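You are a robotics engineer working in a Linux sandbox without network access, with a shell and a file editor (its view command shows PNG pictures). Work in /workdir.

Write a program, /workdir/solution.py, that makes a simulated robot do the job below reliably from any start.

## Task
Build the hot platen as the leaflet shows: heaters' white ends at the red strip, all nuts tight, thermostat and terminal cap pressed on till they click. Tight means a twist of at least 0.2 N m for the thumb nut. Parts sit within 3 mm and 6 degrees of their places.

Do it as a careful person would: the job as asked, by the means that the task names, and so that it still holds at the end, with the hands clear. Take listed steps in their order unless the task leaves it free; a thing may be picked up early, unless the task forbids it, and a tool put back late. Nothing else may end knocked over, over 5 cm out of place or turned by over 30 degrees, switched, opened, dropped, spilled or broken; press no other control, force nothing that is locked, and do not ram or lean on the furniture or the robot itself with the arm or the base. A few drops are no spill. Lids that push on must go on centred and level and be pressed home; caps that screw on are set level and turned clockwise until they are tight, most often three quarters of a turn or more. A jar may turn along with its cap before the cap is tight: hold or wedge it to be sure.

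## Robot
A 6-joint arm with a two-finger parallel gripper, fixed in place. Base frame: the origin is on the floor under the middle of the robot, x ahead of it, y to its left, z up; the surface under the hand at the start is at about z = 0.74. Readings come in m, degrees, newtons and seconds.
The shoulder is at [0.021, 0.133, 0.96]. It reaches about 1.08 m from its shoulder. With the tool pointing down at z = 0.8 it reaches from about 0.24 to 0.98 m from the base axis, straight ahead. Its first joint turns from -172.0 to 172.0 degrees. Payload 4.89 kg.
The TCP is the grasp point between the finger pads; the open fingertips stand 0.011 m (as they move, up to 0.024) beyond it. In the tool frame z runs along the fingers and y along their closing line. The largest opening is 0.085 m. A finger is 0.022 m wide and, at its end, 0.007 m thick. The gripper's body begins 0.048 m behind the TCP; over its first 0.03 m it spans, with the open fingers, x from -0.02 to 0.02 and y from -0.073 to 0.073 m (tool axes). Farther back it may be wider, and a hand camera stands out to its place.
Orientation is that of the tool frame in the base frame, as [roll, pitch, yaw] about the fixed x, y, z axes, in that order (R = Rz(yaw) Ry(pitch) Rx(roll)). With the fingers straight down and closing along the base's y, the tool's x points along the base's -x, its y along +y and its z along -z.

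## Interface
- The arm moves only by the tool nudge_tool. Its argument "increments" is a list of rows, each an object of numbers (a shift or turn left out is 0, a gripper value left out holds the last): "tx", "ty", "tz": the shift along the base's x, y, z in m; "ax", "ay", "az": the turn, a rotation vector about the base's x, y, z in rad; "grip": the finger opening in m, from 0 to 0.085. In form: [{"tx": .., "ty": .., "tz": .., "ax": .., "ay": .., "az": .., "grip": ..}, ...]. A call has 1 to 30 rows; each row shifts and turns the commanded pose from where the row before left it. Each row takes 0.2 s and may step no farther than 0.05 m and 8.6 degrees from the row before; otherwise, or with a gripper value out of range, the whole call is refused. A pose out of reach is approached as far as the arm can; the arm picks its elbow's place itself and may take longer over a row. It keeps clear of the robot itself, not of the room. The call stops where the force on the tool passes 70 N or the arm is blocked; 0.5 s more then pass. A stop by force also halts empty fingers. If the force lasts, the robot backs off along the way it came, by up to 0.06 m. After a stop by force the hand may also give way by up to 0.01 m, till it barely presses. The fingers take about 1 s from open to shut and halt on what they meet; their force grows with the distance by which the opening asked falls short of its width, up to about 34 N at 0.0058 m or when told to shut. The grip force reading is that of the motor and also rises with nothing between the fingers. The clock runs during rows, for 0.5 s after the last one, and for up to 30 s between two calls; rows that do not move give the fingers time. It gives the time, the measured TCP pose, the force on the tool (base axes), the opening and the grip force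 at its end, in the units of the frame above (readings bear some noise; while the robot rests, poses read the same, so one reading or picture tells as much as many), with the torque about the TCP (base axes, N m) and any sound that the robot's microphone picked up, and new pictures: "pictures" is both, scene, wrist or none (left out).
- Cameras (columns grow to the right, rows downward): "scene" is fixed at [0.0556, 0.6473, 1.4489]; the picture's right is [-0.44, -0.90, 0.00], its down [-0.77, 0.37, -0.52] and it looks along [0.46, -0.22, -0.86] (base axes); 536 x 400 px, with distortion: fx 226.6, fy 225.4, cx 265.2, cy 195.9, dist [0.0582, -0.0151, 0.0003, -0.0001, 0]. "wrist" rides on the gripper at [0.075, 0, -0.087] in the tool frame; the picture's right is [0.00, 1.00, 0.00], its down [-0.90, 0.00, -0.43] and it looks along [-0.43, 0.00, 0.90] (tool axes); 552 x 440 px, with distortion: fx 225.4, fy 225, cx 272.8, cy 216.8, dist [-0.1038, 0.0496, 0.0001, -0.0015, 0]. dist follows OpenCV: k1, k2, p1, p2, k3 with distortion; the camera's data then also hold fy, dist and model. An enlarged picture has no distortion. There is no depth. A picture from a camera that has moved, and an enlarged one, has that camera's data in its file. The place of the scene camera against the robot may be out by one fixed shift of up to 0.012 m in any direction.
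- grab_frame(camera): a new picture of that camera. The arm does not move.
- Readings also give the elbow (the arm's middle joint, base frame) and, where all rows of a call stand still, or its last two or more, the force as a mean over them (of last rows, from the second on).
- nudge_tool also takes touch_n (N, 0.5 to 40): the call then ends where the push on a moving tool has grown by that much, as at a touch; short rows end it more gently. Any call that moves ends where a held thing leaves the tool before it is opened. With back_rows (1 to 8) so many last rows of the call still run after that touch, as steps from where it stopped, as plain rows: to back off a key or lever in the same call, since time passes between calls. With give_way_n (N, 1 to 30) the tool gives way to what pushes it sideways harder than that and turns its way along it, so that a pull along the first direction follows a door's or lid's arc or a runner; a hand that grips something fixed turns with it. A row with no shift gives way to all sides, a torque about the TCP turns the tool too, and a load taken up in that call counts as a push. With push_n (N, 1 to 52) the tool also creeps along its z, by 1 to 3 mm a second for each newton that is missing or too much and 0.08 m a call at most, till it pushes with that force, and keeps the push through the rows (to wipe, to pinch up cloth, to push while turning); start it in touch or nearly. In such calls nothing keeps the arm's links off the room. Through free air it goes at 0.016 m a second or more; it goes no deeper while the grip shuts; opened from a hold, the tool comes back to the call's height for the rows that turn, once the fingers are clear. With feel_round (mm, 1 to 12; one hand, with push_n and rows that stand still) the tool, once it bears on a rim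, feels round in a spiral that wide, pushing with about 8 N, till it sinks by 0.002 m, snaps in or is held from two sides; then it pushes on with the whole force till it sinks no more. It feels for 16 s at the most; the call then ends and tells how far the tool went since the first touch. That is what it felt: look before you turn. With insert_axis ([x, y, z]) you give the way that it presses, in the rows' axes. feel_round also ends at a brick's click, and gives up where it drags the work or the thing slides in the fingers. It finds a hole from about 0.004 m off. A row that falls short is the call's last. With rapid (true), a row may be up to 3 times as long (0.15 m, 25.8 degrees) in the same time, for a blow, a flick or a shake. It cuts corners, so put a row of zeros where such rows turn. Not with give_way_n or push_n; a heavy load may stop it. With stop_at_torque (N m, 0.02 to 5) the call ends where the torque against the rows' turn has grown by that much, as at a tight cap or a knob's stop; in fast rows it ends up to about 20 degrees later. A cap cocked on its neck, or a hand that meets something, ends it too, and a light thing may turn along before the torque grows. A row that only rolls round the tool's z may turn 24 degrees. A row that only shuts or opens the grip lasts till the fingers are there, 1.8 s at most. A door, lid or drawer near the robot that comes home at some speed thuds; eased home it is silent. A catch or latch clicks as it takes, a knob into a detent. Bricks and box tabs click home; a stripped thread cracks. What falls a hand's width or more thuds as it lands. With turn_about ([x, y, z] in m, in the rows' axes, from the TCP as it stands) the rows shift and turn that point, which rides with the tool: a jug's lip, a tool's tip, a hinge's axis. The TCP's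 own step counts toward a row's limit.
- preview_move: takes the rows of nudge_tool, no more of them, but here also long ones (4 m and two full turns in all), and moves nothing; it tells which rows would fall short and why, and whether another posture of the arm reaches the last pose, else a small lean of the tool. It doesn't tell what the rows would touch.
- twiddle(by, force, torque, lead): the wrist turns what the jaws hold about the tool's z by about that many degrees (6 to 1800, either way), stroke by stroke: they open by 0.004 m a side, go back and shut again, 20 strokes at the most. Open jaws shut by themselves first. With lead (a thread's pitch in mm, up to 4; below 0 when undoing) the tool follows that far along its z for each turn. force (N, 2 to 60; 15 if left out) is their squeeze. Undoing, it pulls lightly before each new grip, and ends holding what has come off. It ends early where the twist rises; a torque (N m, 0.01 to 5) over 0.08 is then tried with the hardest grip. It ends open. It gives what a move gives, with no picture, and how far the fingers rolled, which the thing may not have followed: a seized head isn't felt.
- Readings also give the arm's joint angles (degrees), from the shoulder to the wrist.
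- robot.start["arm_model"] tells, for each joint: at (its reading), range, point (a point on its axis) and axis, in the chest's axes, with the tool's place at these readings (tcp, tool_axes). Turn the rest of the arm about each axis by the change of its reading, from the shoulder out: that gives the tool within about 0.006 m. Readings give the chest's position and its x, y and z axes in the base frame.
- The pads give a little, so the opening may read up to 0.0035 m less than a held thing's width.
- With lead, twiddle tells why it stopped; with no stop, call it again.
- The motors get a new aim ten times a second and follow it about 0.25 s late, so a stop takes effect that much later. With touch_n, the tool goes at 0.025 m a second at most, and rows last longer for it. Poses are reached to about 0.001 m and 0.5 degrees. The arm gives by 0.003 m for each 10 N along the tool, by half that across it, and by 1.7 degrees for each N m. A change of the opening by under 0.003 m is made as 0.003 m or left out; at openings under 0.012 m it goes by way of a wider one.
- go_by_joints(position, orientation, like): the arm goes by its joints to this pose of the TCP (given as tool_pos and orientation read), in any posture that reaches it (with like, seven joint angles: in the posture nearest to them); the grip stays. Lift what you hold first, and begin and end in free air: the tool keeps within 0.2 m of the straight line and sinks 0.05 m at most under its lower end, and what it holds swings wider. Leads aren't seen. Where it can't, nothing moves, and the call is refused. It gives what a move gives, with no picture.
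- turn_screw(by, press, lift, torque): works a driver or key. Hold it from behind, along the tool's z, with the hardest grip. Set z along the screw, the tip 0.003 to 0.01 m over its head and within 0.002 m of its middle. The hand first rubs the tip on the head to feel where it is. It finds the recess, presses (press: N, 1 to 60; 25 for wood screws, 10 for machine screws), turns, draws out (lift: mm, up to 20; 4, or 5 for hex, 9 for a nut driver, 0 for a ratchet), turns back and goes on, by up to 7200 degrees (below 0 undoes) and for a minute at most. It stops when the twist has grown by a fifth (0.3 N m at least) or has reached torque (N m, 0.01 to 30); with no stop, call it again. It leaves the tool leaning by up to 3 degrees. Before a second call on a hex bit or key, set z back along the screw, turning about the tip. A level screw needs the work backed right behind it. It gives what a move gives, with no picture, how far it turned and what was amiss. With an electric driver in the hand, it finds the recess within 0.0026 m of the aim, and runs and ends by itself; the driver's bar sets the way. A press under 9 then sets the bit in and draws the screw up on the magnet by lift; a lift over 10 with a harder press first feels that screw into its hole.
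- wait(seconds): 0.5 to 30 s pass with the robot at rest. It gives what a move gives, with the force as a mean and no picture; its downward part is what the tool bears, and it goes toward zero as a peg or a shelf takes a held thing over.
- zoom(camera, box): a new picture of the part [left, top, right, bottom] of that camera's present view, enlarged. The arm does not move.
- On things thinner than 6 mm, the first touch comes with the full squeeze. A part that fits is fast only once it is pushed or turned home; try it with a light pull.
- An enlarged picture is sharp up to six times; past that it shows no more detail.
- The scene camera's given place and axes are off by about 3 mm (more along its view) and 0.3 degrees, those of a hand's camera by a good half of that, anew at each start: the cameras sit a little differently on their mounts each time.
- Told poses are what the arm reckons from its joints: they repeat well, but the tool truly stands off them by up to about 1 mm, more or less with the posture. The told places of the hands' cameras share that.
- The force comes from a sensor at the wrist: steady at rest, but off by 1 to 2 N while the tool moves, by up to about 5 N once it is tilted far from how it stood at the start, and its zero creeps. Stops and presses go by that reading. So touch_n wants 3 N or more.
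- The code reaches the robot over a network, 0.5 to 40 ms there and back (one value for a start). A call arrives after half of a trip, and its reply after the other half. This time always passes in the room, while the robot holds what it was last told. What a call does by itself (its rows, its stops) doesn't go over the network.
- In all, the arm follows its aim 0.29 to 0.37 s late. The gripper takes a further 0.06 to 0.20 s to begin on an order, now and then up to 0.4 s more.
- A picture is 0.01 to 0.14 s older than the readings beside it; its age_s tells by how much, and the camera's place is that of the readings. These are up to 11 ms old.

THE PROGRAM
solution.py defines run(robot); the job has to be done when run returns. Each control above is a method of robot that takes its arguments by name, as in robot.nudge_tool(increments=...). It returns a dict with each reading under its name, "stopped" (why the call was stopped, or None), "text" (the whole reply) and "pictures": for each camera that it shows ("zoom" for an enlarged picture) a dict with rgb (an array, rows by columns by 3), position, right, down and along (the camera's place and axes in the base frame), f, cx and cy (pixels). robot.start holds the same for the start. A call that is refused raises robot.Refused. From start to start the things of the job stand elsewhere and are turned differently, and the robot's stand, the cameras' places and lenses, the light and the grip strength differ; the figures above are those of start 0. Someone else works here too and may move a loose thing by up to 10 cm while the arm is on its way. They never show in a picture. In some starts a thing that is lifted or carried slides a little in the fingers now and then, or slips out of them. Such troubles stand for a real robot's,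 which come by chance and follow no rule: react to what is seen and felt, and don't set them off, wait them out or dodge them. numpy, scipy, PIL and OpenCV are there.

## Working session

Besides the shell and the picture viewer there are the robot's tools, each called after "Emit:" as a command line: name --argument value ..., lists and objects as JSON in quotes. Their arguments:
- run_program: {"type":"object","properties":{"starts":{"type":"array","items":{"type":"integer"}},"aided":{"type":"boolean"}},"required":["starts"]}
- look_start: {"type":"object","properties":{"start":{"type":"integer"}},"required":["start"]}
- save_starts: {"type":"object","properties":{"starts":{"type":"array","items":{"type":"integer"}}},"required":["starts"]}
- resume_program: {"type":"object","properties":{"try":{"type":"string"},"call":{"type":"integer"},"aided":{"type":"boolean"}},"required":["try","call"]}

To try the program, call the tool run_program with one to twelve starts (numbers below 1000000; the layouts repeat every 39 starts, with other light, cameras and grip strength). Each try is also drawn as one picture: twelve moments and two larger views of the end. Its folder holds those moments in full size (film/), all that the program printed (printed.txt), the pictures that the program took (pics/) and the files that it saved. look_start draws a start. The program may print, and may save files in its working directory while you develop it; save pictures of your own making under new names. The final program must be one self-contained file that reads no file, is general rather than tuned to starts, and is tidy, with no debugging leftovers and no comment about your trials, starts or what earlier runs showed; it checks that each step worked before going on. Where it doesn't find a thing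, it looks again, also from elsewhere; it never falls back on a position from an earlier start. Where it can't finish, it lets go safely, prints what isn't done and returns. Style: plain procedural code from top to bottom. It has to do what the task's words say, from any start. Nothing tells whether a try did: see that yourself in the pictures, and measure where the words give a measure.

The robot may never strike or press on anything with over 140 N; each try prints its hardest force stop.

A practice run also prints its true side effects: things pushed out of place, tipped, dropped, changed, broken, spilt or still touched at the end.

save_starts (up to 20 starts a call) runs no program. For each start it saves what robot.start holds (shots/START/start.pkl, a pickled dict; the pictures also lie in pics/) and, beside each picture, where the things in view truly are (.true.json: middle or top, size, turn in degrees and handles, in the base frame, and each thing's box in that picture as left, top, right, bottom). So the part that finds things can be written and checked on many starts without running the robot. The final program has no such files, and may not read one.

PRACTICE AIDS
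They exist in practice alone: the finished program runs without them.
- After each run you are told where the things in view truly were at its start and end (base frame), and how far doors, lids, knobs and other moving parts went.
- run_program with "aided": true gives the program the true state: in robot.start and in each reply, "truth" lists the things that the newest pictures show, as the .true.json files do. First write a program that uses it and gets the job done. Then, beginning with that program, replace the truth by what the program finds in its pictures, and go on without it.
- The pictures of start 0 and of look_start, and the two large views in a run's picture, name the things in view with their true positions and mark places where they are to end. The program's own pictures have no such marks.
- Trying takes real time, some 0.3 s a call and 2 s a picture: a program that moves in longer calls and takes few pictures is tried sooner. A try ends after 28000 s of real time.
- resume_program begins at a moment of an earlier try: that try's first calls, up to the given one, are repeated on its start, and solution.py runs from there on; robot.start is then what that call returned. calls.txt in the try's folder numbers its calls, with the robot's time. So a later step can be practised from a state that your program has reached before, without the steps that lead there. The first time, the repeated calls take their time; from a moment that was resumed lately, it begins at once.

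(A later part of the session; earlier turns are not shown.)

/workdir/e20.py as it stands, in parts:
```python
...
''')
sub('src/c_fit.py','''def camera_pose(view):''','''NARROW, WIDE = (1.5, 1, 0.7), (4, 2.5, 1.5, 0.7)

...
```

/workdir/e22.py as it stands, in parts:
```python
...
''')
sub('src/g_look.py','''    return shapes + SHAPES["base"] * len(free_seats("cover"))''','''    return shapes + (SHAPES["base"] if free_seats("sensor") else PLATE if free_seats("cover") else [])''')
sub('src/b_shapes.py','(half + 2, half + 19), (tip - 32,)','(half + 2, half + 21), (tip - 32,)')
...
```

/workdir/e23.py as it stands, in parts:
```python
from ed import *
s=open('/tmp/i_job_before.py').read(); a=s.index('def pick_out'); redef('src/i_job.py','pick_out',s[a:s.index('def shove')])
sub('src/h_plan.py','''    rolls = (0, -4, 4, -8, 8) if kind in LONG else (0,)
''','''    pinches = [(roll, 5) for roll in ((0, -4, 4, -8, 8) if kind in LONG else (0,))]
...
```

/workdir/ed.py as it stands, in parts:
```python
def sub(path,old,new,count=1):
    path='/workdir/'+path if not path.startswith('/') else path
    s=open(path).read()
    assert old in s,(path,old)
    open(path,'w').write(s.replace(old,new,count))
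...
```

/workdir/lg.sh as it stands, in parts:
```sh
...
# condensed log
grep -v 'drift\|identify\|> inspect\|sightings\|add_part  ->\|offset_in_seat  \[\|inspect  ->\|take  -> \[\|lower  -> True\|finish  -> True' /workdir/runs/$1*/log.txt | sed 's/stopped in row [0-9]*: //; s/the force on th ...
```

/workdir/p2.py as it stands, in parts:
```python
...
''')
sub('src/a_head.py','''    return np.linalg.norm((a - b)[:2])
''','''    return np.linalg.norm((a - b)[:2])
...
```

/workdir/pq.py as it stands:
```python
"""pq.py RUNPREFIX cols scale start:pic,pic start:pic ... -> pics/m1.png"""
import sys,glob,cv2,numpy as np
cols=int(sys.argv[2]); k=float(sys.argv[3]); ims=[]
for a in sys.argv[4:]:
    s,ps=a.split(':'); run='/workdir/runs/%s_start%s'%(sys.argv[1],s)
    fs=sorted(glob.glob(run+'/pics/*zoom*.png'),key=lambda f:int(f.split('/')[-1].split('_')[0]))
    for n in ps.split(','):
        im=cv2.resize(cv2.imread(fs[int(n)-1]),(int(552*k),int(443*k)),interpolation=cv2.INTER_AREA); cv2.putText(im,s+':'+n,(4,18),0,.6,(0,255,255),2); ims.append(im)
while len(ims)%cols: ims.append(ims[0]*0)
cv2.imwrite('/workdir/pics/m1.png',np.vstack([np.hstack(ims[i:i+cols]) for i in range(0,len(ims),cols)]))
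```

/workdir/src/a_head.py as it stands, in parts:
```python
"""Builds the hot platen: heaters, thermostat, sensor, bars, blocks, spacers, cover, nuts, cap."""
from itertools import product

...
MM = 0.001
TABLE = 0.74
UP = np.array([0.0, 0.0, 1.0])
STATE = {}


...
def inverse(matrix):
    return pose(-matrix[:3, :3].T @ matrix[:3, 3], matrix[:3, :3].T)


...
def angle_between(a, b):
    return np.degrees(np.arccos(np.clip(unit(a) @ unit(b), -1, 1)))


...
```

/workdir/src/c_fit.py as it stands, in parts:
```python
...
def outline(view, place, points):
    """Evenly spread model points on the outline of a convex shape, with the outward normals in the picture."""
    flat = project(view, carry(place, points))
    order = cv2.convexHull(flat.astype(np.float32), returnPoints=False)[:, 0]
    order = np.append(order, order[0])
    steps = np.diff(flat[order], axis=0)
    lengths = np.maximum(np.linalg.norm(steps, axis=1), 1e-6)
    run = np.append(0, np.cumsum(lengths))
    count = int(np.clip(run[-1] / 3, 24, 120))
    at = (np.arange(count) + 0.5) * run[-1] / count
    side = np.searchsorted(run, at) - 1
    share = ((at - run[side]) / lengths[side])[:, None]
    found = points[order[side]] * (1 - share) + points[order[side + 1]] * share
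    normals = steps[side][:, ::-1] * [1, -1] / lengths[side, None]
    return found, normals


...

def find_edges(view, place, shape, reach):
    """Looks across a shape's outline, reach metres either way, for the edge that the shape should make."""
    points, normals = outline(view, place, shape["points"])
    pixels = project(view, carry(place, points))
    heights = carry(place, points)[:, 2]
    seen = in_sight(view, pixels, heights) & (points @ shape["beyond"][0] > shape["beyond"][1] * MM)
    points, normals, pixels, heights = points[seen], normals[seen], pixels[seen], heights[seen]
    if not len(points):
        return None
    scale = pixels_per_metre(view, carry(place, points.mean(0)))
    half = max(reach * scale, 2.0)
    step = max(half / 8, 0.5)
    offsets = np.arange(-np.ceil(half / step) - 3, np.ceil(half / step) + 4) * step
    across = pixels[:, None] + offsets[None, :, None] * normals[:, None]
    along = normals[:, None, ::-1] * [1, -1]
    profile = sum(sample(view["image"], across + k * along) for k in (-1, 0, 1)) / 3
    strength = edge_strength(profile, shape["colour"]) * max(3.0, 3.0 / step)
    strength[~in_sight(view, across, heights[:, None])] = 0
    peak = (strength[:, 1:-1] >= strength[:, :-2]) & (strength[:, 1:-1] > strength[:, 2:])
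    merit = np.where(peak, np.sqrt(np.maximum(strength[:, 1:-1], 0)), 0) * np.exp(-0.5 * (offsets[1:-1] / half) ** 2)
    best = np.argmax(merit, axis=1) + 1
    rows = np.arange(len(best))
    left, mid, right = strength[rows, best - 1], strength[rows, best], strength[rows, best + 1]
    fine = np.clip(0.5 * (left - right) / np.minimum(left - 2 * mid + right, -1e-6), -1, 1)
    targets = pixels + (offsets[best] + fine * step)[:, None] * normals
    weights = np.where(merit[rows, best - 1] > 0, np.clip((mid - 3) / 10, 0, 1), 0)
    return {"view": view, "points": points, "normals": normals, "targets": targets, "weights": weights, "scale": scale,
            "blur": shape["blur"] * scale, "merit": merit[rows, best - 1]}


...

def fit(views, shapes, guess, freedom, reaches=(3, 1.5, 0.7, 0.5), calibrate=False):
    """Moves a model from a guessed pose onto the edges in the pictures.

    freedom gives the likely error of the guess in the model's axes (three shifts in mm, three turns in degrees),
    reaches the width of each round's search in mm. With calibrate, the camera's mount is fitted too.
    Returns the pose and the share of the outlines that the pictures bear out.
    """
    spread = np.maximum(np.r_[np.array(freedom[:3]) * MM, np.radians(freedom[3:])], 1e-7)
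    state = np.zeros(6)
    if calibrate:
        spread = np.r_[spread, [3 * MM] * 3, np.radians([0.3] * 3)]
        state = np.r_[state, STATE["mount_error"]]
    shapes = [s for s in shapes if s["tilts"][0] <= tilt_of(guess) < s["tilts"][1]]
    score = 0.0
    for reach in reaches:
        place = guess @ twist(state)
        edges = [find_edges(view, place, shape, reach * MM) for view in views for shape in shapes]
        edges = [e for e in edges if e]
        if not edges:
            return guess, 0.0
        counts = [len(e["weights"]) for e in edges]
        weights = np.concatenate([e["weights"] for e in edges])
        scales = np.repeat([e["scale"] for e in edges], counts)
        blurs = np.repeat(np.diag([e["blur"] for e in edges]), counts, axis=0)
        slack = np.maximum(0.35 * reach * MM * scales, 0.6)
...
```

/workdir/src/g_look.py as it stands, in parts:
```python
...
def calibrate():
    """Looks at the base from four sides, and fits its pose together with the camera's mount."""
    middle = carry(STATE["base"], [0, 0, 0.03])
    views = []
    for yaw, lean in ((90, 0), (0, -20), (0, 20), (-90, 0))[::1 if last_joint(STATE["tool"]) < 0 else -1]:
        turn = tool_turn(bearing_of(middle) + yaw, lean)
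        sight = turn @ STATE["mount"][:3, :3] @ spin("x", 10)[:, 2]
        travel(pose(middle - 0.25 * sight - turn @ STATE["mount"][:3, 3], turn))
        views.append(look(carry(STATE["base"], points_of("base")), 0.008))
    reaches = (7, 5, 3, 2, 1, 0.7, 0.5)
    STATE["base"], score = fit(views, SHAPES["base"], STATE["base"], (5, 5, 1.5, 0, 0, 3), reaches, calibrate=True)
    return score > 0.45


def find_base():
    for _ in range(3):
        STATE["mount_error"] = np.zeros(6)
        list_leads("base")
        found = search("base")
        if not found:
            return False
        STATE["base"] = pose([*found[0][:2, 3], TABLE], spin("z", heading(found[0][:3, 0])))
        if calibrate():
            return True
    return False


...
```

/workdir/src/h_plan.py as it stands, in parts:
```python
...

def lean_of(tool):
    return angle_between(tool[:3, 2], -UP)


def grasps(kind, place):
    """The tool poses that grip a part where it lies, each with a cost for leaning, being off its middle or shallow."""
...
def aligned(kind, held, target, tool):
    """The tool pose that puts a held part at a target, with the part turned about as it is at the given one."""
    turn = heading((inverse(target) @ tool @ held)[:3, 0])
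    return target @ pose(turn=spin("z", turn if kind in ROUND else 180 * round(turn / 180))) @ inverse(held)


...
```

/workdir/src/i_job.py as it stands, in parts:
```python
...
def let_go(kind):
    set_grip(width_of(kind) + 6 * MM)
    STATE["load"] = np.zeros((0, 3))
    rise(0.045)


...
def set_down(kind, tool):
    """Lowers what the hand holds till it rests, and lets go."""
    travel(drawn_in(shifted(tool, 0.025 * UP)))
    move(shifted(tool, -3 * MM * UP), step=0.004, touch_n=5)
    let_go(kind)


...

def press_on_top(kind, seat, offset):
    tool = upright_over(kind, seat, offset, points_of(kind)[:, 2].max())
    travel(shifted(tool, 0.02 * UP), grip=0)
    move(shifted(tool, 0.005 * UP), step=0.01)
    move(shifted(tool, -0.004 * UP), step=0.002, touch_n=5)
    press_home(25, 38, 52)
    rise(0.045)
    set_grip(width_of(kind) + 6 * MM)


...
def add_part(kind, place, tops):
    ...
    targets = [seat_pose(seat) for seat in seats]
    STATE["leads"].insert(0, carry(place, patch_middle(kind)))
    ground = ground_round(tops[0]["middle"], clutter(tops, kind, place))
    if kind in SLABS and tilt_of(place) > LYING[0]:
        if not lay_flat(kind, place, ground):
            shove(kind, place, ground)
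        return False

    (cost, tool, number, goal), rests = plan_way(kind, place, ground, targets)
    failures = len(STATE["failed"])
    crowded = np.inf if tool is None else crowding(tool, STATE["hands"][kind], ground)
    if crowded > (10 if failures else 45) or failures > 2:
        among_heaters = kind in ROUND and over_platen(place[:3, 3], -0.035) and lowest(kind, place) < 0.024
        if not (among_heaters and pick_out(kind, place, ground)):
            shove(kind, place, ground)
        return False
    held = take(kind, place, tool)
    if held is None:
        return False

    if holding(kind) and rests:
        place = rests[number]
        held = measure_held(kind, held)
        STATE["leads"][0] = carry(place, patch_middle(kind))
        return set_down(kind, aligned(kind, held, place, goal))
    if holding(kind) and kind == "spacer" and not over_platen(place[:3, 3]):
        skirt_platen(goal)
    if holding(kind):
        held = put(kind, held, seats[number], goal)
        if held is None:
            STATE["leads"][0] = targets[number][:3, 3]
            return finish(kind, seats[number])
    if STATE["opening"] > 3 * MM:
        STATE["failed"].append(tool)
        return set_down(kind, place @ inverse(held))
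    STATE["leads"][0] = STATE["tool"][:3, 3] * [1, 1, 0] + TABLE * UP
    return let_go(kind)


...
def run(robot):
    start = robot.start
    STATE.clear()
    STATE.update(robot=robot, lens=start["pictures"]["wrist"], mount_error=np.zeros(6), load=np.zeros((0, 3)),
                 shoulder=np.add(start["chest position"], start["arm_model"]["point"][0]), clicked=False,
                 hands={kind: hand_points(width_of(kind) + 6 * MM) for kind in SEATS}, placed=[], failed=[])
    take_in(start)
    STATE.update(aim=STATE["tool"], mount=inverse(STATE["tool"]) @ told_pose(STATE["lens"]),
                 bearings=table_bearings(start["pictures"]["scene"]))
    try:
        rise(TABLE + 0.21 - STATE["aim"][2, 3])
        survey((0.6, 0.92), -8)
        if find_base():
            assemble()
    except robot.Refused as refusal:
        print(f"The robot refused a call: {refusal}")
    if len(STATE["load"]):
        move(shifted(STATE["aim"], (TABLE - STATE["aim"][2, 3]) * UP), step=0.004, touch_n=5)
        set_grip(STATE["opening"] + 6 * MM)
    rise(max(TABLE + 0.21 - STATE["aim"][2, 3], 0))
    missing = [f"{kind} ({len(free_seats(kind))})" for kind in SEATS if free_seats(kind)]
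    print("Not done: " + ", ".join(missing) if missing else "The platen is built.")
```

```bash
cd /workdir && grep -l "refused\|Traceback\|Warning" runs/04*/printed.txt runs/02[12]*/printed.txt | head; python - <<'E'
from ed import sub
sub('src/h_plan.py','''def lean_of(tool):
    return angle_between(tool[:3, 2], -UP)


''','')
open('dev.py','a').write('def lean_of(tool): return angle_between(tool[:3, 2], -UP)\n')
sub('src/a_head.py','''"""Builds the hot platen: heaters, thermostat, sensor, bars, blocks, spacers, cover, nuts, cap."""
''','''"""Builds the hot platen in the leaflet's order: heaters, thermostat, sensor, bars, blocks, spacers, cover, nuts, cap.

Each part is spotted by its colour and measured by fitting its outline to pictures from the wrist camera. It is gripped,
measured again in the hand, lowered into its seat by touch, pressed or tightened, and looked at in its seat. A part
that has been moved, has slipped or sits wrongly is sought and taken again.
"""
''')
sub('src/a_head.py','''STATE = {}
''','''
# What the program has found out so far.
#   the robot:   robot, shoulder, hands (points on the hand, opened for each kind of part)
#   its camera:  lens, mount (its pose on the tool, as told), mount_error (what the pictures add to that)
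#   readings:    tool, aim (the commanded pose), opening, lift (the upward force), clicked, load (points of a held part)
#   the table:   bearings (of its ends), table_tint, survey (the latest top views of it)
#   the platen:  base (its pose), placed (kinds and seats that are done)
#   a search:    leads (places to look at), rejected (places that hold no part), failed (grasps that missed)
STATE = {}
''')
sub('src/c_fit.py','''    run = np.append(0, np.cumsum(lengths))
    count = int(np.clip(run[-1] / 3, 24, 120))
    at = (np.arange(count) + 0.5) * run[-1] / count
    side = np.searchsorted(run, at) - 1
    share = ((at - run[side]) / lengths[side])[:, None]''','''    walked = np.append(0, np.cumsum(lengths))
    count = int(np.clip(walked[-1] / 3, 24, 120))
    at = (np.arange(count) + 0.5) * walked[-1] / count
    side = np.searchsorted(walked, at) - 1
    share = ((at - walked[side]) / lengths[side])[:, None]''')
s=open('src/c_fit.py').read()
s=s.replace('def find_edges(view, place, shape, reach)','def find_edges(view, place, piece, reach)').replace('shape["','piece["').replace('find_edges(view, place, shape, reach * MM) for view in views for shape in shapes','find_edges(view, place, piece, reach * MM) for view in views for piece in shapes')
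s=s.replace('calibrate=False','with_mount=False').replace('if calibrate','if with_mount').replace("With calibrate, the camera's mount is fitted too.","with_mount also fits the camera's place on the tool.")
open('src/c_fit.py','w').write(s)
sub('src/g_look.py','calibrate=True','with_mount=True')
sub('src/g_look.py','''def find_base():
''','''def find_base():
    """Finds the base plate and measures it well. Tells whether it did."""
''')
sub('src/i_job.py','''def press_on_top(kind, seat, offset):
''','''def press_on_top(kind, seat, offset):
    """Presses a part that has not clicked yet with the shut fingertips."""
''')
sub('src/i_job.py','(cost, tool, number, goal), rests = plan_way','(_, tool, number, goal), rests = plan_way')
sub('src/i_job.py','''        return set_down(kind, aligned(kind, held, place, goal))
''','''        set_down(kind, aligned(kind, held, place, goal))
        return False
''')
sub('src/i_job.py','''    if STATE["opening"] > 3 * MM:
        STATE["failed"].append(tool)
        return set_down(kind, place @ inverse(held))
    STATE["leads"][0] = STATE["tool"][:3, 3] * [1, 1, 0] + TABLE * UP
    return let_go(kind)
''','''
    # It would not go in, so it goes back where it lay; or it has slipped out, and is sought under the hand.
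    if STATE["opening"] > 3 * MM:
        STATE["failed"].append(tool)
        set_down(kind, place @ inverse(held))
    else:
        STATE["leads"][0] = STATE["tool"][:3, 3] * [1, 1, 0] + TABLE * UP
        let_go(kind)
    return False
''')
sub('src/i_job.py','''    except robot.Refused as refusal:
        print(f"The robot refused a call: {refusal}")
''','''    except (robot.Refused, ArithmeticError, ValueError, cv2.error) as trouble:
        print(f"Can't go on: {trouble}")
''')
E
./build.sh; awk 'length>120{print FILENAME": "FNR}' solution.py; ./build.sh dev
```

```text
1801 solution.py
1911 solution.py
```

Emit:
run_program --starts '[121,122,123,124,125,128,129,131,132,133,134,174]' --aided true

```text
start 121: the program ran to its end; ended at 1644 s after 647 calls; force stops 0; side effects: none; picture: runs/046_start121/film.png
truly, at the start (base frame, m): cartridge heater middle [0.904, 0.319, 0.746], turned 63.0 degrees; cartridge heater middle [0.832, 0.245, 0.758], turned -73.0 degrees; cartridge heater middle [0.842, 0.211, 0.758], turned -73.0 degrees; cartridge heater middle [0.853, 0.176, 0.758], turned -73.0 degrees; heat sensor middle [0.797, -0.201, 0.754], turned 118.0 degrees; copper clamp bar middle [0.696, 0.469, 0.745], turned 2.0 degrees; insulating block middle [0.962, 0.169, 0.746], turned 92.0 degrees; copper clamp bar middle [0.89, 0.365, 0.745], turned 171.0 degrees; insulating block middle [0.986, 0.463, 0.746], turned -32.0 degrees; platen cover middle [0.982, -0.329, 0.767], turned 158.0 degrees; white spacer middle [0.662, 0.13, 0.747], turned -125.0 degrees; white spacer middle [0.769, -0.105, 0.747], turned -127.0 degrees; safety thermostat middle [0.958, -0.175, 0.749], turned 94.0 degrees; terminal cap middle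 [0.696, -0.219, 0.749], turned 19.0 degrees; thumb nut middle [0.663, -0.134, 0.747], turned -77.0 degrees; thumb nut middle [0.72, -0.151, 0.747], turned 165.0 degrees
truly, at the end (base frame, m): platen cover middle [0.77, 0.019, 0.808], turned -90.0 degrees; terminal cap middle [0.825, 0.019, 0.822], turned 44.0 degrees; thumb nut middle [0.823, -0.052, 0.815], turned -98.0 degrees; thumb nut middle [0.718, 0.092, 0.815], turned 174.0 degrees; thumb nut middle [0.719, -0.052, 0.815], turned 162.0 degrees; thumb nut middle [0.822, 0.092, 0.815], turned -55.0 degrees; heater plate middle [0.77, 0.02, 0.78], turned -90.0 degrees; sensor stand middle [0.905, 0.06, 0.75], turned -90.0 degrees; heater stand middle [0.837, 0.228, 0.749], turned -73.0 degrees; leaflet middle [1.108, 0.045, 0.873], turned -90.0 degrees
The platen is built.

start 122: the program ran to its end; ended at 1767 s after 730 calls; force stops 0; side effects: none; picture: runs/046_start122/film.png
truly, at the start (base frame, m): cartridge heater middle [0.365, 0.889, 0.758], turned 174.0 degrees; cartridge heater middle [0.449, 0.779, 0.758], turned -43.0 degrees; cartridge heater middle [0.476, 0.755, 0.758], turned -43.0 degrees; cartridge heater middle [0.502, 0.731, 0.758], turned -43.0 degrees; heat sensor middle [0.78, 0.487, 0.754], turned -64.0 degrees; copper clamp bar middle [0.209, 0.735, 0.745], turned -78.0 degrees; insulating block middle [0.333, 0.858, 0.746], turned 31.0 degrees; copper clamp bar middle [0.377, 0.661, 0.745], turned -74.0 degrees; insulating block middle [0.297, 0.918, 0.746], turned 31.0 degrees; platen cover middle [0.852, 0.384, 0.767], turned -38.0 degrees; white spacer middle [0.346, 0.478, 0.747], turned -21.0 degrees; white spacer middle [0.485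, 0.359, 0.747], turned -82.0 degrees; white spacer middle [0.644, 0.334, 0.747], turned 56.0 degrees; safety thermostat middle [0.695, 0.527, 0.749], turned -32.0 degrees; terminal cap middle [0.679, 0.396, 0.749], turned -36.0 degrees; thumb nut middle [0.458, 0.472, 0.747], turned 46.0 degrees
truly, at the end (base frame, m): platen cover middle [0.53, 0.56, 0.808], turned -45.0 degrees; terminal cap middle [0.569, 0.598, 0.822], turned -21.0 degrees; thumb nut middle [0.443, 0.573, 0.815], turned 26.0 degrees; thumb nut middle [0.516, 0.647, 0.815], turned -156.0 degrees; thumb nut middle [0.544, 0.472, 0.815], turned -136.0 degrees; thumb nut middle [0.618, 0.545, 0.815], turned 106.0 degrees; heater plate middle [0.53, 0.559, 0.78], turned -45.0 degrees; sensor stand middle [0.598, 0.682, 0.75], turned -45.0 degrees; heater stand middle [0.462, 0.767, 0.749], turned -43.0 degrees; leaflet middle [0.709, 0.86, 0.873], turned -48.0 degrees
The platen is built.

start 123: the program ran to its end; ended at 1634 s after 691 calls; force stops 0; side effects: none; picture: runs/046_start123/film.png
truly, at the start (base frame, m): cartridge heater middle [0.33, 0.845, 0.758], turned 155.0 degrees; cartridge heater middle [0.35, 0.688, 0.758], turned -46.0 degrees; cartridge heater middle [0.375, 0.662, 0.758], turned -46.0 degrees; cartridge heater middle [0.4, 0.636, 0.758], turned -46.0 degrees; heat sensor middle [0.577, 0.571, 0.754], turned 166.0 degrees; copper clamp bar middle [0.266, 0.617, 0.745], turned -45.0 degrees; insulating block middle [0.282, 0.826, 0.746], turned 28.0 degrees; copper clamp bar middle [0.221, 0.519, 0.745], turned -74.0 degrees; insulating block middle [0.105, 0.713, 0.746], turned 64.0 degrees; platen cover middle [0.797, 0.329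, 0.767], turned -100.0 degrees; white spacer middle [0.576, 0.395, 0.747], turned 50.0 degrees; white spacer middle [0.54, 0.55, 0.747], turned 47.0 degrees; white spacer middle [0.65, 0.273, 0.747], turned -41.0 degrees; white spacer middle [0.415, 0.389, 0.747], turned -63.0 degrees; safety thermostat middle [0.592, 0.636, 0.749], turned -130.0 degrees; terminal cap middle [0.575, 0.158, 0.749], turned 22.0 degrees
truly, at the end (base frame, m): platen cover middle [0.458, 0.488, 0.808], turned -45.0 degrees; terminal cap middle [0.497, 0.527, 0.822], turned 66.0 degrees; thumb nut middle [0.546, 0.473, 0.815], turned -100.0 degrees; thumb nut middle [0.445, 0.575, 0.815], turned -116.0 degrees; thumb nut middle [0.371, 0.502, 0.815], turned -106.0 degrees; thumb nut middle [0.472, 0.4, 0.815], turned 128.0 degrees; heater plate middle [0.458, 0.488, 0.78], turned -45.0 degrees; sensor stand middle [0.527, 0.612, 0.75], turned -45.0 degrees; heater stand middle [0.363, 0.675, 0.749], turned -46.0 degrees; leaflet middle [0.677, 0.738, 0.873], turned -42.0 degrees
The platen is built.

start 124: the program ran to its end; ended at 1555 s after 627 calls; force stops 0; side effects: none; picture: runs/046_start124/film.png
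truly, at the start (base frame, m): cartridge heater middle [0.283, 0.771, 0.746], turned -54.0 degrees; cartridge heater middle [0.396, 0.728, 0.758], turned -47.0 degrees; cartridge heater middle [0.421, 0.702, 0.758], turned -47.0 degrees; cartridge heater middle [0.486, 0.712, 0.757], turned -49.0 degrees; copper clamp bar middle [0.308, 0.542, 0.745], turned -48.0 degrees; insulating block middle [0.146, 0.742, 0.746], turned -166.0 degrees; copper clamp bar middle [0.276, 0.652, 0.745], turned -45.0 degrees; insulating block middle [0.414, 0.9, 0.746], turned 96.0 degrees; platen cover middle [0.776, 0.275, 0.767], turned 59.0 degrees; white spacer middle [0.551, 0.404, 0.747], turned 37.0 degrees; white spacer middle [0.514, 0.667, 0.747], turned -15.0 degrees; white spacer middle [0.453, 0.414, 0.747], turned -19.0 degrees; white spacer middle [0.632, 0.536, 0.747], turned 62.0 degrees; safety thermostat middle [0.611, 0.611, 0.749], turned -71.0 degrees; terminal cap middle [0.544, 0.218, 0.749], turned -69.0 degrees; thumb nut middle [0.558, 0.349, 0.747], turned 66.0 degrees
truly, at the end (base frame, m): platen cover middle [0.495, 0.523, 0.808], turned -45.0 degrees; terminal cap middle [0.534, 0.562, 0.822], turned -25.0 degrees; thumb nut middle [0.509, 0.435, 0.815], turned -15.0 degrees; thumb nut middle [0.582, 0.509, 0.815], turned -42.0 degrees; thumb nut middle [0.407, 0.537, 0.815], turned -63.0 degrees; thumb nut middle [0.481, 0.611, 0.815], turned 156.0 degrees; heater plate middle [0.495, 0.523, 0.78], turned -45.0 degrees; sensor stand middle [0.562, 0.647, 0.75], turned -45.0 degrees; heater stand middle [0.408, 0.715, 0.749], turned -47.0 degrees; leaflet middle [0.807, 0.673, 0.873], turned -45.0 degrees
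The platen is built.

start 125: the program ran to its end; ended at 1629 s after 639 calls; force stops 0; side effects: none; picture: runs/046_start125/film.png
truly, at the start (base frame, m): cartridge heater middle [0.419, 0.809, 0.746], turned -49.0 degrees; cartridge heater middle [0.435, 0.707, 0.758], turned -63.0 degrees; cartridge heater middle [0.452, 0.675, 0.758], turned -63.0 degrees; cartridge heater middle [0.468, 0.643, 0.758], turned -63.0 degrees; heat sensor middle [0.712, 0.492, 0.754], turned -167.0 degrees; copper clamp bar middle [0.381, 0.429, 0.745], turned 123.0 degrees; insulating block middle [0.271, 0.918, 0.746], turned 53.0 degrees; copper clamp bar middle [0.296, 0.588, 0.745], turned -165.0 degrees; insulating block middle [0.305, 0.796, 0.746], turned -100.0 degrees; platen cover middle [0.884, 0.331, 0.767], turned -180.0 degrees; white spacer middle [0.556, 0.281, 0.747], turned -30.0 degrees; white spacer middle [0.573, 0.206, 0.747], turned -172.0 degrees; white spacer middle [0.596, 0.378, 0.747], turned -86.0 degrees; safety thermostat middle [0.676, 0.553, 0.749], turned -53.0 degrees; terminal cap middle [0.76, 0.166, 0.749], turned 52.0 degrees; thumb nut middle [0.502, 0.35, 0.747], turned -105.0 degrees
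truly, at the end (base frame, m): platen cover middle [0.53, 0.488, 0.808], turned -44.0 degrees; terminal cap middle [0.569, 0.527, 0.822], turned 88.0 degrees; thumb nut middle [0.442, 0.502, 0.815], turned -112.0 degrees; thumb nut middle [0.618, 0.475, 0.815], turned 48.0 degrees; thumb nut middle [0.515, 0.576, 0.815], turned 25.0 degrees; thumb nut middle [0.545, 0.401, 0.815], turned 100.0 degrees; heater plate middle [0.53, 0.488, 0.78], turned -45.0 degrees; sensor stand middle [0.597, 0.612, 0.75], turned -45.0 degrees; leaflet middle [0.743, 0.717, 0.873], turned -51.0 degrees; heater stand middle [0.444, 0.691, 0.749], turned -63.0 degrees
The platen is built.

start 128: the program ran to its end; ended at 1543 s after 625 calls; force stops 0; side effects: none; picture: runs/046_start128/film.png
truly, at the start (base frame, m): cartridge heater middle [0.337, 0.757, 0.758], turned -4.0 degrees; cartridge heater middle [0.405, 0.663, 0.758], turned -64.0 degrees; cartridge heater middle [0.421, 0.631, 0.758], turned -64.0 degrees; cartridge heater middle [0.437, 0.599, 0.758], turned -64.0 degrees; heat sensor middle [0.432, 0.445, 0.754], turned -48.0 degrees; copper clamp bar middle [0.348, 0.462, 0.745], turned 132.0 degrees; insulating block middle [0.309, 0.752, 0.746], turned -155.0 degrees; copper clamp bar middle [0.183, 0.679, 0.745], turned 142.0 degrees; insulating block middle [0.245, 0.876, 0.746], turned 79.0 degrees; platen cover middle [0.788, 0.201, 0.767], turned 46.0 degrees; white spacer middle [0.536, 0.672, 0.747], turned 117.0 degrees; white spacer middle [0.562, 0.312, 0.747], turned -174.0 degrees; white spacer middle [0.68, 0.413, 0.747], turned -58.0 degrees; safety thermostat middle [0.671, 0.567, 0.749], turned -29.0 degrees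; terminal cap middle [0.587, 0.267, 0.749], turned -66.0 degrees; thumb nut middle [0.443, 0.359, 0.747], turned -66.0 degrees
truly, at the end (base frame, m): copper clamp bar middle [0.493, 0.452, 0.774], turned 135.0 degrees; platen cover middle [0.531, 0.487, 0.808], turned -45.0 degrees; terminal cap middle [0.57, 0.527, 0.822], turned -50.0 degrees; thumb nut middle [0.545, 0.401, 0.816], turned 28.0 degrees; thumb nut middle [0.618, 0.474, 0.815], turned -75.0 degrees; thumb nut middle [0.516, 0.576, 0.815], turned 75.0 degrees; thumb nut middle [0.443, 0.502, 0.816], turned 174.0 degrees; heater plate middle [0.53, 0.488, 0.78], turned -45.0 degrees; sensor stand middle [0.598, 0.612, 0.75], turned -45.0 degrees; heater stand middle [0.413, 0.647, 0.749], turned -64.0 degrees; leaflet middle [0.783, 0.691, 0.873], turned -47.0 degrees
The platen is built.

start 129: the program ran to its end; ended at 1660 s after 686 calls; force stops 0; side effects: none; picture: runs/046_start129/film.png
truly, at the start (base frame, m): cartridge heater middle [0.421, 0.722, 0.758], turned 132.0 degrees; cartridge heater middle [0.345, 0.769, 0.758], turned -70.0 degrees; cartridge heater middle [0.484, 0.683, 0.758], turned -47.0 degrees; cartridge heater middle [0.509, 0.656, 0.758], turned -47.0 degrees; copper clamp bar middle [0.407, 0.407, 0.745], turned 149.0 degrees; insulating block middle [0.323, 0.759, 0.746], turned 49.0 degrees; copper clamp bar middle [0.325, 0.591, 0.745], turned 107.0 degrees; insulating block middle [0.235, 0.799, 0.746], turned 48.0 degrees; platen cover middle [0.888, 0.317, 0.767], turned 166.0 degrees; white spacer middle [0.62, 0.673, 0.747], turned 86.0 degrees; white spacer middle [0.587, 0.378, 0.747], turned 171.0 degrees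; white spacer middle [0.635, 0.285, 0.747], turned 128.0 degrees; white spacer middle [0.762, 0.16, 0.747], turned 61.0 degrees; terminal cap middle [0.71, 0.238, 0.749], turned -95.0 degrees; thumb nut middle [0.612, 0.34, 0.747], turned -38.0 degrees; thumb nut middle [0.54, 0.287, 0.747], turned -147.0 degrees
truly, at the end (base frame, m): platen cover middle [0.531, 0.487, 0.808], turned -45.0 degrees; terminal cap middle [0.57, 0.526, 0.822], turned -65.0 degrees; thumb nut middle [0.443, 0.502, 0.815], turned -29.0 degrees; thumb nut middle [0.544, 0.4, 0.815], turned 132.0 degrees; thumb nut middle [0.517, 0.575, 0.815], turned -13.0 degrees; thumb nut middle [0.618, 0.473, 0.815], turned -49.0 degrees; heater plate middle [0.531, 0.487, 0.78], turned -45.0 degrees; sensor stand middle [0.598, 0.612, 0.75], turned -45.0 degrees; heater stand middle [0.472, 0.696, 0.749], turned -47.0 degrees; leaflet middle [0.698, 0.799, 0.873], turned -43.0 degrees
The platen is built.

start 131: the program ran to its end; ended at 1588 s after 658 calls; force stops 0; side effects: none; picture: runs/046_start131/film.png
truly, at the start (base frame, m): cartridge heater middle [0.653, 0.489, 0.746], turned 143.0 degrees; cartridge heater middle [0.633, 0.328, 0.758], turned -47.0 degrees; cartridge heater middle [0.657, 0.302, 0.758], turned -47.0 degrees; cartridge heater middle [0.682, 0.275, 0.758], turned -47.0 degrees; heat sensor middle [0.538, 0.263, 0.764], turned 28.0 degrees; copper clamp bar middle [0.569, 0.236, 0.745], turned -41.0 degrees; insulating block middle [0.615, 0.505, 0.746], turned 43.0 degrees; copper clamp bar middle [0.591, 0.116, 0.745], turned -50.0 degrees; insulating block middle [0.579, 0.637, 0.746], turned 62.0 degrees; platen cover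 middle [1.066, -0.068, 0.767], turned 35.0 degrees; white spacer middle [0.743, 0.058, 0.747], turned 16.0 degrees; white spacer middle [0.859, -0.08, 0.747], turned 19.0 degrees; white spacer middle [0.669, 0.029, 0.747], turned -63.0 degrees; safety thermostat middle [0.979, 0.194, 0.749], turned 158.0 degrees; terminal cap middle [0.875, -0.127, 0.749], turned -23.0 degrees; thumb nut middle [0.808, -0.022, 0.747], turned 122.0 degrees
truly, at the end (base frame, m): platen cover middle [0.778, 0.17, 0.808], turned -45.0 degrees; terminal cap middle [0.817, 0.209, 0.822], turned -9.0 degrees; thumb nut middle [0.69, 0.184, 0.815], turned 113.0 degrees; thumb nut middle [0.792, 0.082, 0.815], turned -141.0 degrees; thumb nut middle [0.866, 0.156, 0.815], turned -53.0 degrees; thumb nut middle [0.764, 0.258, 0.815], turned -39.0 degrees; heater plate middle [0.778, 0.17, 0.78], turned -45.0 degrees; sensor stand middle [0.845, 0.293, 0.75], turned -45.0 degrees; heater stand middle [0.645, 0.315, 0.749], turned -48.0 degrees; leaflet middle [1.03, 0.398, 0.873], turned -38.0 degrees
The platen is built.

start 132: the program ran to its end; ended at 1712 s after 691 calls; force stops 0; side effects: none; picture: runs/046_start132/film.png
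truly, at the start (base frame, m): cartridge heater middle [0.4, 0.723, 0.746], turned -32.0 degrees; cartridge heater middle [0.44, 0.636, 0.758], turned -47.0 degrees; cartridge heater middle [0.464, 0.61, 0.758], turned -47.0 degrees; cartridge heater middle [0.489, 0.584, 0.758], turned -47.0 degrees; heat sensor middle [0.764, 0.38, 0.754], turned -33.0 degrees; copper clamp bar middle [0.298, 0.468, 0.745], turned 85.0 degrees; insulating block middle [0.312, 0.786, 0.746], turned -22.0 degrees; copper clamp bar middle [0.49, 0.296, 0.745], turned -34.0 degrees; insulating block middle [0.138, 0.628, 0.746], turned 145.0 degrees; platen cover middle [0.951, 0.306, 0.767], turned -7.0 degrees; white spacer middle [0.381, 0.359, 0.747], turned 107.0 degrees; white spacer middle [0.427, 0.271, 0.747], turned -92.0 degrees; white spacer middle [0.636, 0.481, 0.747], turned 172.0 degrees; white spacer middle [0.685, 0.405, 0.747], turned 147.0 degrees; safety thermostat middle [0.667, 0.534, 0.749], turned -119.0 degrees; terminal cap middle [0.598, 0.208, 0.749], turned 175.0 degrees
truly, at the end (base frame, m): platen cover middle [0.529, 0.418, 0.808], turned -45.0 degrees; terminal cap middle [0.568, 0.457, 0.822], turned -170.0 degrees; thumb nut middle [0.617, 0.403, 0.815], turned -50.0 degrees; thumb nut middle [0.544, 0.33, 0.815], turned 165.0 degrees; thumb nut middle [0.515, 0.505, 0.815], turned 44.0 degrees; thumb nut middle [0.442, 0.431, 0.815], turned -81.0 degrees; heater plate middle [0.529, 0.417, 0.78], turned -45.0 degrees; sensor stand middle [0.598, 0.541, 0.75], turned -45.0 degrees; leaflet middle [0.719, 0.672, 0.873], turned -45.0 degrees; heater stand middle [0.452, 0.623, 0.749], turned -47.0 degrees
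The platen is built.

start 133: the program ran to its end; ended at 1514 s after 743 calls; force stops 0; side effects: platen nut3 on the floor; picture: runs/046_start133/film.png
truly, at the start (base frame, m): cartridge heater middle [0.396, 0.64, 0.758], turned -50.0 degrees; cartridge heater middle [0.382, 0.734, 0.758], turned 119.0 degrees; cartridge heater middle [0.442, 0.585, 0.758], turned -50.0 degrees; cartridge heater middle [0.465, 0.557, 0.758], turned -50.0 degrees; heat sensor middle [0.664, 0.644, 0.754], turned -65.0 degrees; copper clamp bar middle [0.436, 0.403, 0.745], turned 127.0 degrees; insulating block middle [0.377, 0.745, 0.746], turned 63.0 degrees; copper clamp bar middle [0.262, 0.775, 0.745], turned -157.0 degrees; insulating block middle [0.221, 0.611, 0.746], turned -60.0 degrees; platen cover middle [0.865, 0.233, 0.767], turned -84.0 degrees; white spacer middle [0.802, 0.393, 0.747], turned -80.0 degrees; white spacer middle [0.524, 0.331, 0.747], turned 13.0 degrees; white spacer middle [0.652, 0.38, 0.747], turned 123.0 degrees; white spacer middle [0.608, 0.276, 0.747], turned 175.0 degrees; safety thermostat middle [0.769, 0.555, 0.749], turned -80.0 degrees; terminal cap middle [0.562, 0.235, 0.749], turned -58.0 degrees
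truly, at the end (base frame, m): platen cover middle [0.566, 0.454, 0.808], turned -45.0 degrees; white spacer middle [0.477, 0.467, 0.798], turned 27.0 degrees; terminal cap middle [0.562, 0.235, 0.749], turned -58.0 degrees; thumb nut middle [0.653, 0.439, 0.815], turned -69.0 degrees; thumb nut middle [0.551, 0.54, 0.816], turned -176.0 degrees; thumb nut middle [0.579, 0.365, 0.815], turned -3.0 degrees; thumb nut middle [0.54, -0.051, 0.007], turned 144.0 degrees; heater plate middle [0.565, 0.453, 0.78], turned -45.0 degrees; sensor stand middle [0.633, 0.576, 0.75], turned -45.0 degrees; heater stand middle [0.431, 0.599, 0.749], turned -50.0 degrees; leaflet middle [0.829, 0.692, 0.873], turned -45.0 degrees
Not done: nut (1), cap (1)

start 134: the program ran to its end; ended at 564 s after 391 calls; force stops 0; side effects: none; picture: runs/046_start134/film.png
truly, at the start (base frame, m): cartridge heater middle [0.269, 0.801, 0.75], turned 37.0 degrees; cartridge heater middle [0.343, 0.751, 0.758], turned -36.0 degrees; cartridge heater middle [0.372, 0.73, 0.758], turned -36.0 degrees; cartridge heater middle [0.402, 0.709, 0.758], turned -36.0 degrees; heat sensor middle [0.247, 0.544, 0.746], turned 104.0 degrees; copper clamp bar middle [0.24, 0.617, 0.745], turned -62.0 degrees; insulating block middle [0.161, 0.579, 0.746], turned 124.0 degrees; copper clamp bar middle [0.059, 0.777, 0.745], turned -179.0 degrees; insulating block middle [0.24, 0.921, 0.746], turned -27.0 degrees; platen cover middle [0.828, 0.332, 0.767], turned -32.0 degrees; white spacer middle [0.612, 0.583, 0.747], turned -167.0 degrees; white spacer middle [0.507, 0.202, 0.747], turned -10.0 degrees; white spacer middle [0.69, 0.572, 0.747], turned 53.0 degrees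; white spacer middle [0.299, 0.492, 0.747], turned 103.0 degrees; safety thermostat middle [0.526, 0.685, 0.749], turned -58.0 degrees; terminal cap middle [0.398, 0.307, 0.749], turned 10.0 degrees
truly, at the end (base frame, m): cartridge heater middle [0.432, 0.514, 0.762], turned -46.0 degrees; cartridge heater middle [0.407, 0.54, 0.762], turned -46.0 degrees; cartridge heater middle [0.386, 0.561, 0.762], turned -46.0 degrees; cartridge heater middle [0.454, 0.494, 0.762], turned -46.0 degrees; heat sensor middle [0.415, 0.527, 0.762], turned 105.0 degrees; copper clamp bar middle [0.24, 0.617, 0.745], turned -62.0 degrees; insulating block middle [0.161, 0.579, 0.746], turned 124.0 degrees; copper clamp bar middle [0.059, 0.777, 0.745], turned -179.0 degrees; insulating block middle [0.24, 0.921, 0.746], turned -27.0 degrees; platen cover middle [0.828, 0.332, 0.767], turned -32.0 degrees; white spacer middle [0.612, 0.583, 0.747], turned -167.0 degrees; white spacer middle [0.69, 0.572, 0.747], turned 53.0 degrees; white spacer middle [0.299, 0.492, 0.747], turned 103.0 degrees; safety thermostat middle [0.434, 0.541, 0.775], turned -59.0 degrees; terminal cap middle [0.398, 0.307, 0.749], turned 10.0 degrees; thumb nut middle [0.303, 0.415, 0.747], turned 163.0 degrees
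Not done: sensor (1), bar (2), block (2), spacer (4), cover (1), nut (4), cap (1)

start 174: the program ran to its end; ended at 1485 s after 608 calls; force stops 0; side effects: none; picture: runs/046_start174/film.png
truly, at the start (base frame, m): cartridge heater middle [0.291, 0.748, 0.758], turned -87.0 degrees; cartridge heater middle [0.422, 0.695, 0.758], turned -45.0 degrees; cartridge heater middle [0.448, 0.67, 0.758], turned -45.0 degrees; cartridge heater middle [0.473, 0.644, 0.758], turned -45.0 degrees; heat sensor middle [0.349, 0.521, 0.754], turned 119.0 degrees; copper clamp bar middle [0.25, 0.547, 0.745], turned -39.0 degrees; insulating block middle [0.311, 0.767, 0.746], turned 33.0 degrees; copper clamp bar middle [0.382, 0.603, 0.745], turned -44.0 degrees; insulating block middle [0.242, 0.907, 0.746], turned -74.0 degrees; platen cover middle [0.826, 0.225, 0.767], turned 163.0 degrees; white spacer middle [0.472, 0.4, 0.747], turned 97.0 degrees; white spacer middle [0.693, 0.566, 0.747], turned 175.0 degrees; white spacer middle [0.587, 0.239, 0.747], turned 69.0 degrees; safety thermostat middle [0.663, 0.637, 0.749], turned -92.0 degrees; terminal cap middle [0.693, 0.346, 0.749], turned -55.0 degrees; thumb nut middle [0.557, 0.305, 0.747], turned 143.0 degrees
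truly, at the end (base frame, m): platen cover middle [0.53, 0.487, 0.808], turned -45.0 degrees; terminal cap middle [0.569, 0.526, 0.822], turned -40.0 degrees; thumb nut middle [0.545, 0.4, 0.815], turned 64.0 degrees; thumb nut middle [0.516, 0.576, 0.815], turned 26.0 degrees; thumb nut middle [0.618, 0.474, 0.815], turned -150.0 degrees; thumb nut middle [0.442, 0.502, 0.815], turned -35.0 degrees; heater plate middle [0.53, 0.488, 0.78], turned -45.0 degrees; sensor stand middle [0.598, 0.612, 0.75], turned -45.0 degrees; heater stand middle [0.435, 0.682, 0.749], turned -45.0 degrees; leaflet middle [0.801, 0.702, 0.873], turned -40.0 degrees
The platen is built.
```

```bash
cd /workdir && python sm.py 046 200
```

```text
== 046_start121 1644 c647 p198 END 20 | The platen is built.
   243s p48 thermostat NO: THUD@c150 LEFT THE@c150
   444s p90 block ok: c29.9 c29.7 slid[-1,6,0,2,0,-6] s0.89@p93 slid[0,0,0,3,0,0] s0.99@p95
   625s p123 spacer NO: refitNO 0.00@p124 TAKEFAIL@p124
== 046_start122 1767 c730 p205 END 20 | The platen is built.
   149s p34 heater NO: cinf set_down
   465s p89 block ok: slid[0,0,-3,0,1,0] s0.94@p91 feel
   550s p103 spacer NO: refitNO 0.00@p104 TAKEFAIL@p104
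   998s p158 nut NO: LEFT THE@c540
  1026s p162 nut NO: <tilt89 z12> set_down
== 046_start123 1634 c691 p206 END 20 | The platen is built.
   154s p38 heater NO: cinf set_down
   368s p79 bar NO: refitNO 0.00@p80 TAKEFAIL@p80
   510s p108 block NO: LEFT THE@c341
== 046_start124 1555 c627 p185 END 20 | The platen is built.
    80s p24 heater ok: <tilt9 z16>
   326s p66 bar NO: refitNO 0.00@p67 TAKEFAIL@p67
   647s p134 cover ok: slid[0,0,-6,0,0,-2] s0.98@p136
== 046_start125 1629 c639 p183 END 20 | The platen is built.
   404s p78 block NO: LEFT THE@c258
== 046_start128 1543 c625 p177 END 20 | The platen is built.
== 046_start129 1660 c686 p195 END 20 | The platen is built.
   474s p92 spacer NO: LEFT THE@c306
   502s p97 spacer NO: <tilt90 z8> c37.2 set_down
   536s p103 spacer NO: <tilt90 z8> c14.2 set_down
   735s p144 cover ok: slid[0,0,-6,0,0,3] s0.99@p146
== 046_start131 1588 c658 p189 END 20 | The platen is built.
    69s p20 heater NO: c29 slid[17,0,0,0,0,0] s0.86@p23 err[-10,-13,0]@p23 LEFT THE@c53 set_down
   379s p78 bar NO: LEFT THE@c257
== 046_start132 1712 c691 p202 END 20 | The platen is built.
   163s p38 heater NO: cr3 refitNO 0.33@p39 TAKEFAIL@p39
   183s p42 heater NO: c26.3 set_down
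   479s p97 block NO: LEFT THE@c306
== 046_start133 1514 c743 p233 END 18 | Not done: nut (1), cap (1)
   113s p31 heater ok: cr5
   158s p38 heater NO: cinf set_down
   197s p44 heater NO: refitNO 0.03@p45 TAKEFAIL@p45
   759s p149 nut NO: THUD@c515 LEFT THE@c515 THUD@c516
  end: nut n184 n185 SURVEY@p185 n202 SURVEY@p202 n233
== 046_start134 564 c391 p151 END 5 | Not done: sensor (1), bar (2), block (2), spacer (4), cover (1), nut (4), cap (1)
   115s p31 heater ok: err[-3,-1,1]@p36
   268s p59 sensor NO: <tilt89 z6> c33.7 c43.5 cr18 slid[1,0,0,0,0,0] s0.36@p62 feel feel track[-5,-1,-1] s0.60@p64 FINISHFAIL@p67
   330s p70 sensor NO: <tilt88 z21> cinf cinf pick_out shove
   406s p94 sensor NO: n73 n74 n75 n76 SURVEY@p76 <tilt91 z20> cinf cinf pick_out shove
  end: sensor n97 n98 n99 SURVEY@p99 n117 n118 SURVEY@p118 n150 n151
== 046_start174 1485 c608 p177 END 20 | The platen is built.
   114s p31 heater ok: cr5
```

```bash
cd /workdir && sed -n '/ p59 > add_part/,/ p73 /p' runs/046_start134/log.txt | grep -v "recover_base\|identify\|sightings\|> inspect\|inspect  ->" | sed 's/stopped in row/row/; s/the force on the tool changed.*/touch/' | cut -c1-170 | head -52; echo; sed -n '/ p149 > add_part/,/ p153 /p' runs/046_start133/log.txt | grep -v "recover_base\|identify\|> inspect\|inspect  ->" | cut -c1-170 | head -12; python pq.py 046 3 0.9 134:59,61,62,63,64,70
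```

```text
   268 c177 p59 > add_part sensor [232. 541.4 746.4 19.3 89.7 31.5] ({},{})
   268 c177 p59  plan_grasp  -> (33.7,[ 261. 547.6 768.3 -180. -30. -167.9],0,[388.6 514.6 786.8 180. 59.7 164.9]) 
   270 c179 p60      drift [ 0.24  0.49 -0.3 ] [0.09 0.   0.04]
   270 c179 p60  resting_places  -> (([ 227.1 743.4 748.5 -162.4 90.  0. ],[188.9 755.5 748.5 17.6 90. 0. ]),{}) 
   270 c179 p60  plan_grasp  -> (43.5,[ 247.7 544.8 766.1 -180.  0. -167.9],1,[204.3 750.6 768. 180. -0.3 162.4]) 
   270 c179 p60  crowded 18
   280 c183 p61      drift [-0.28 -0.41 -0.16] [-0.03 -0.    0.04]
   280 c183 p61   refit d[ 0. -0.8 -0.1 -1.6 -0. 0. ] best 0.89 of 3
   280 c183 p61       vs truth [-0.8  0.1  0.5] tilt 90 89.7
   285 c186 p61  take  -> [ 14.1 0. 34.1 180. -59.6 180. ] 
   292 c190 p62   measure_held [ 13.6 0.2 34.7 -180. -59.4 -180. ] d[ 0.7 0.2 0.1 0. -0.2 -0. ] best 0.36 of 6
   292 c190 p62       vs truth [-0.1  0.   0.2] tilt 1 0.3
   292 c191 p63   track_base [-0.7 -0.1 -0. -0. -0. 0. ] best 0.53 of 3
   292 c191 p63   aim_at [0. 0. 0. 0. 0. 0.] best 0.00 of 0
   294 c192 p63     . nudge_tool {} [-51.3 -22.4   9. ] F [3.6, -4.7, 17.4] [3.32, -5.04, 16.87] 0.0128   
   296 c193 p63     . nudge_tool {} [-51.3 -22.4   9. ] F [4.8, -5.4, 25.5] [4.87, -5.48, 25.72] 0.0128   
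   296 c193 p63  line_up  -> ([ 13.6 0.2 34.7 -180. -59.4 -180. ],[ 386.8 515.2 786.4 -180. 59.4 164.9]) 
   296 c193 p63  start [ 0.5 -0.2 20.7 179.1 58.4 164.3]
   297 c194 p63     . nudge_tool {'touch_n': 4} [ 0.7 -0.3 20.5] F [2.3, -4.1, 2.7]  0.0128   row 3: touch
   298 c195 p63     . nudge_tool {'touch_n': 5} [ 0.6 -0.1 20.4] F [1.3, -2.4, 2.3]  0.0128   row 2: touch
   299 c196 p63     . nudge_tool {'push_n': 5} [ 0.6 -0.1 20.2] F [1.4, -2.3, 3.9] [1.38, -2.3, 3.51] 0.0128   
   306 c197 p63     . nudge_tool {'push_n': 8, 'feel_round': 1.5} [ 4.9  0.3 12.8] F [2.6, -3.8, 2.4] [2.01, -3.23, 7.84] 0.0128   row 3: it sank and bears again, or is h
   307 c198 p63     . nudge_tool {'touch_n': 5} [ 5.   0.3 12.7] F [2.0, -2.8, 1.4]  0.0128   row 3: touch
   309 c199 p63     . nudge_tool {'push_n': 5} [ 5.1  0.2 12.6] F [0.0, -0.5, 4.6] [1.46, -2.98, 4.74] 0.0128   
   318 c201 p63     . nudge_tool {'push_n': 8, 'feel_round': 3} [8.7 2.  5.4] F [1.4, -1.8, 1.3] [1.98, -2.8, 7.63] 0.0128   row 3: it sank and bears again, or is held fr
   318 c201 p63  lower  -> True 
   320 c204 p64      drift [-0.22 -0.13 -0.45] [0.09 0.01 0.07]
   320 c204 p64   track_base [-5. -0.9 -0. -0. 0. -1.3] best 0.60 of 3
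   323 c207 p66       drift [-0.41  0.04  0.11] [-0.   -0.06 -0.01]
   323 c207 p66    track_base [-0.1 -0.1 0. -0. -0. 0. ] best 0.64 of 3
   323 c208 p67   offset_in_seat sensor (0,-20,17,0) 0 -> None 
   323 c208 p67   offset_in_seat  best 0.64 of 6
   323 c208 p67  finish  -> False 
   323 c208 p67 add_part  -> False 
   330 c214 p70     vs truth [-0.5  0.7  0.2] tilt 90 88.7
   330 c214 p70 > add_part sensor [400. 524.1 761.9 -3.2 88.7 3.2] ({},{})
   330 c214 p70  plan_grasp  -> (inf,None,None,None) 
   333 c216 p71  resting_places  -> (([ 596.8 373.2 748.5 -147. 90.  0. ],[563.3 395. 748.5 33. 90. 0. ]),{}) 
   333 c216 p71  plan_grasp  -> (inf,None,None,None) 
   343 c220 p71     . nudge_tool {'touch_n': 4} [32.5 10.4  4.9] F [-0.5, -0.2, 0.9]  0.0184   row 11: touch
   348 c223 p71  pick_out  -> False 
   348 c223 p71  shove  -> None 
   348 c223 p71 add_part  -> False 
   353 c225 p72     drift [-0.11 -0.41 -0.24] [ 0.01 -0.    0.05]

   759 c507 p149 > add_part nut [651.2 238.3 740. 0. 0. -0. ] ({},{})
   759 c507 p149  plan_grasp  -> (0.929,[ 651.2 238.3 770.1 -180.  0. -165. ],0,[ 551.9 541. 838.4 -180.  0. -90. ]) 
   768 c511 p150   refit d[-0.1 -0.1 0. -0. 0. 0.1] best 0.98 of 3
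   772 c514 p150  take  -> [ -0.4 0. 29.6 180. -0.3 0. ] 
   774 c515 p150     . nudge_tool {} [  55.5 -126.7   37.6] F [0.5, 1.3, 0.0]  0.0 thud  stopped in row 5: the held thing left the tool; the commanded pose is now t
   774 c515 p150  line_up  -> ([ -0.4 0. 29.6 180. -0.3 0. ],None) 
   775 c516 p150    . nudge_tool {} [  55.4 -126.5   37.5] F [0.2, 1.0, 0.0] [0.24, 0.81, -0.03] 0.0308 thud, thud, thud  
   777 c517 p150 add_part  -> False 
   783 c521 p152  sightings ({}) nut -> (([662 297 752],0),([730 363 752],0),([686 506 752],0)) 
   785 c523 p153  sightings ({}) nut -> (([662 296 752],0),([730 363 752],0)) 
```

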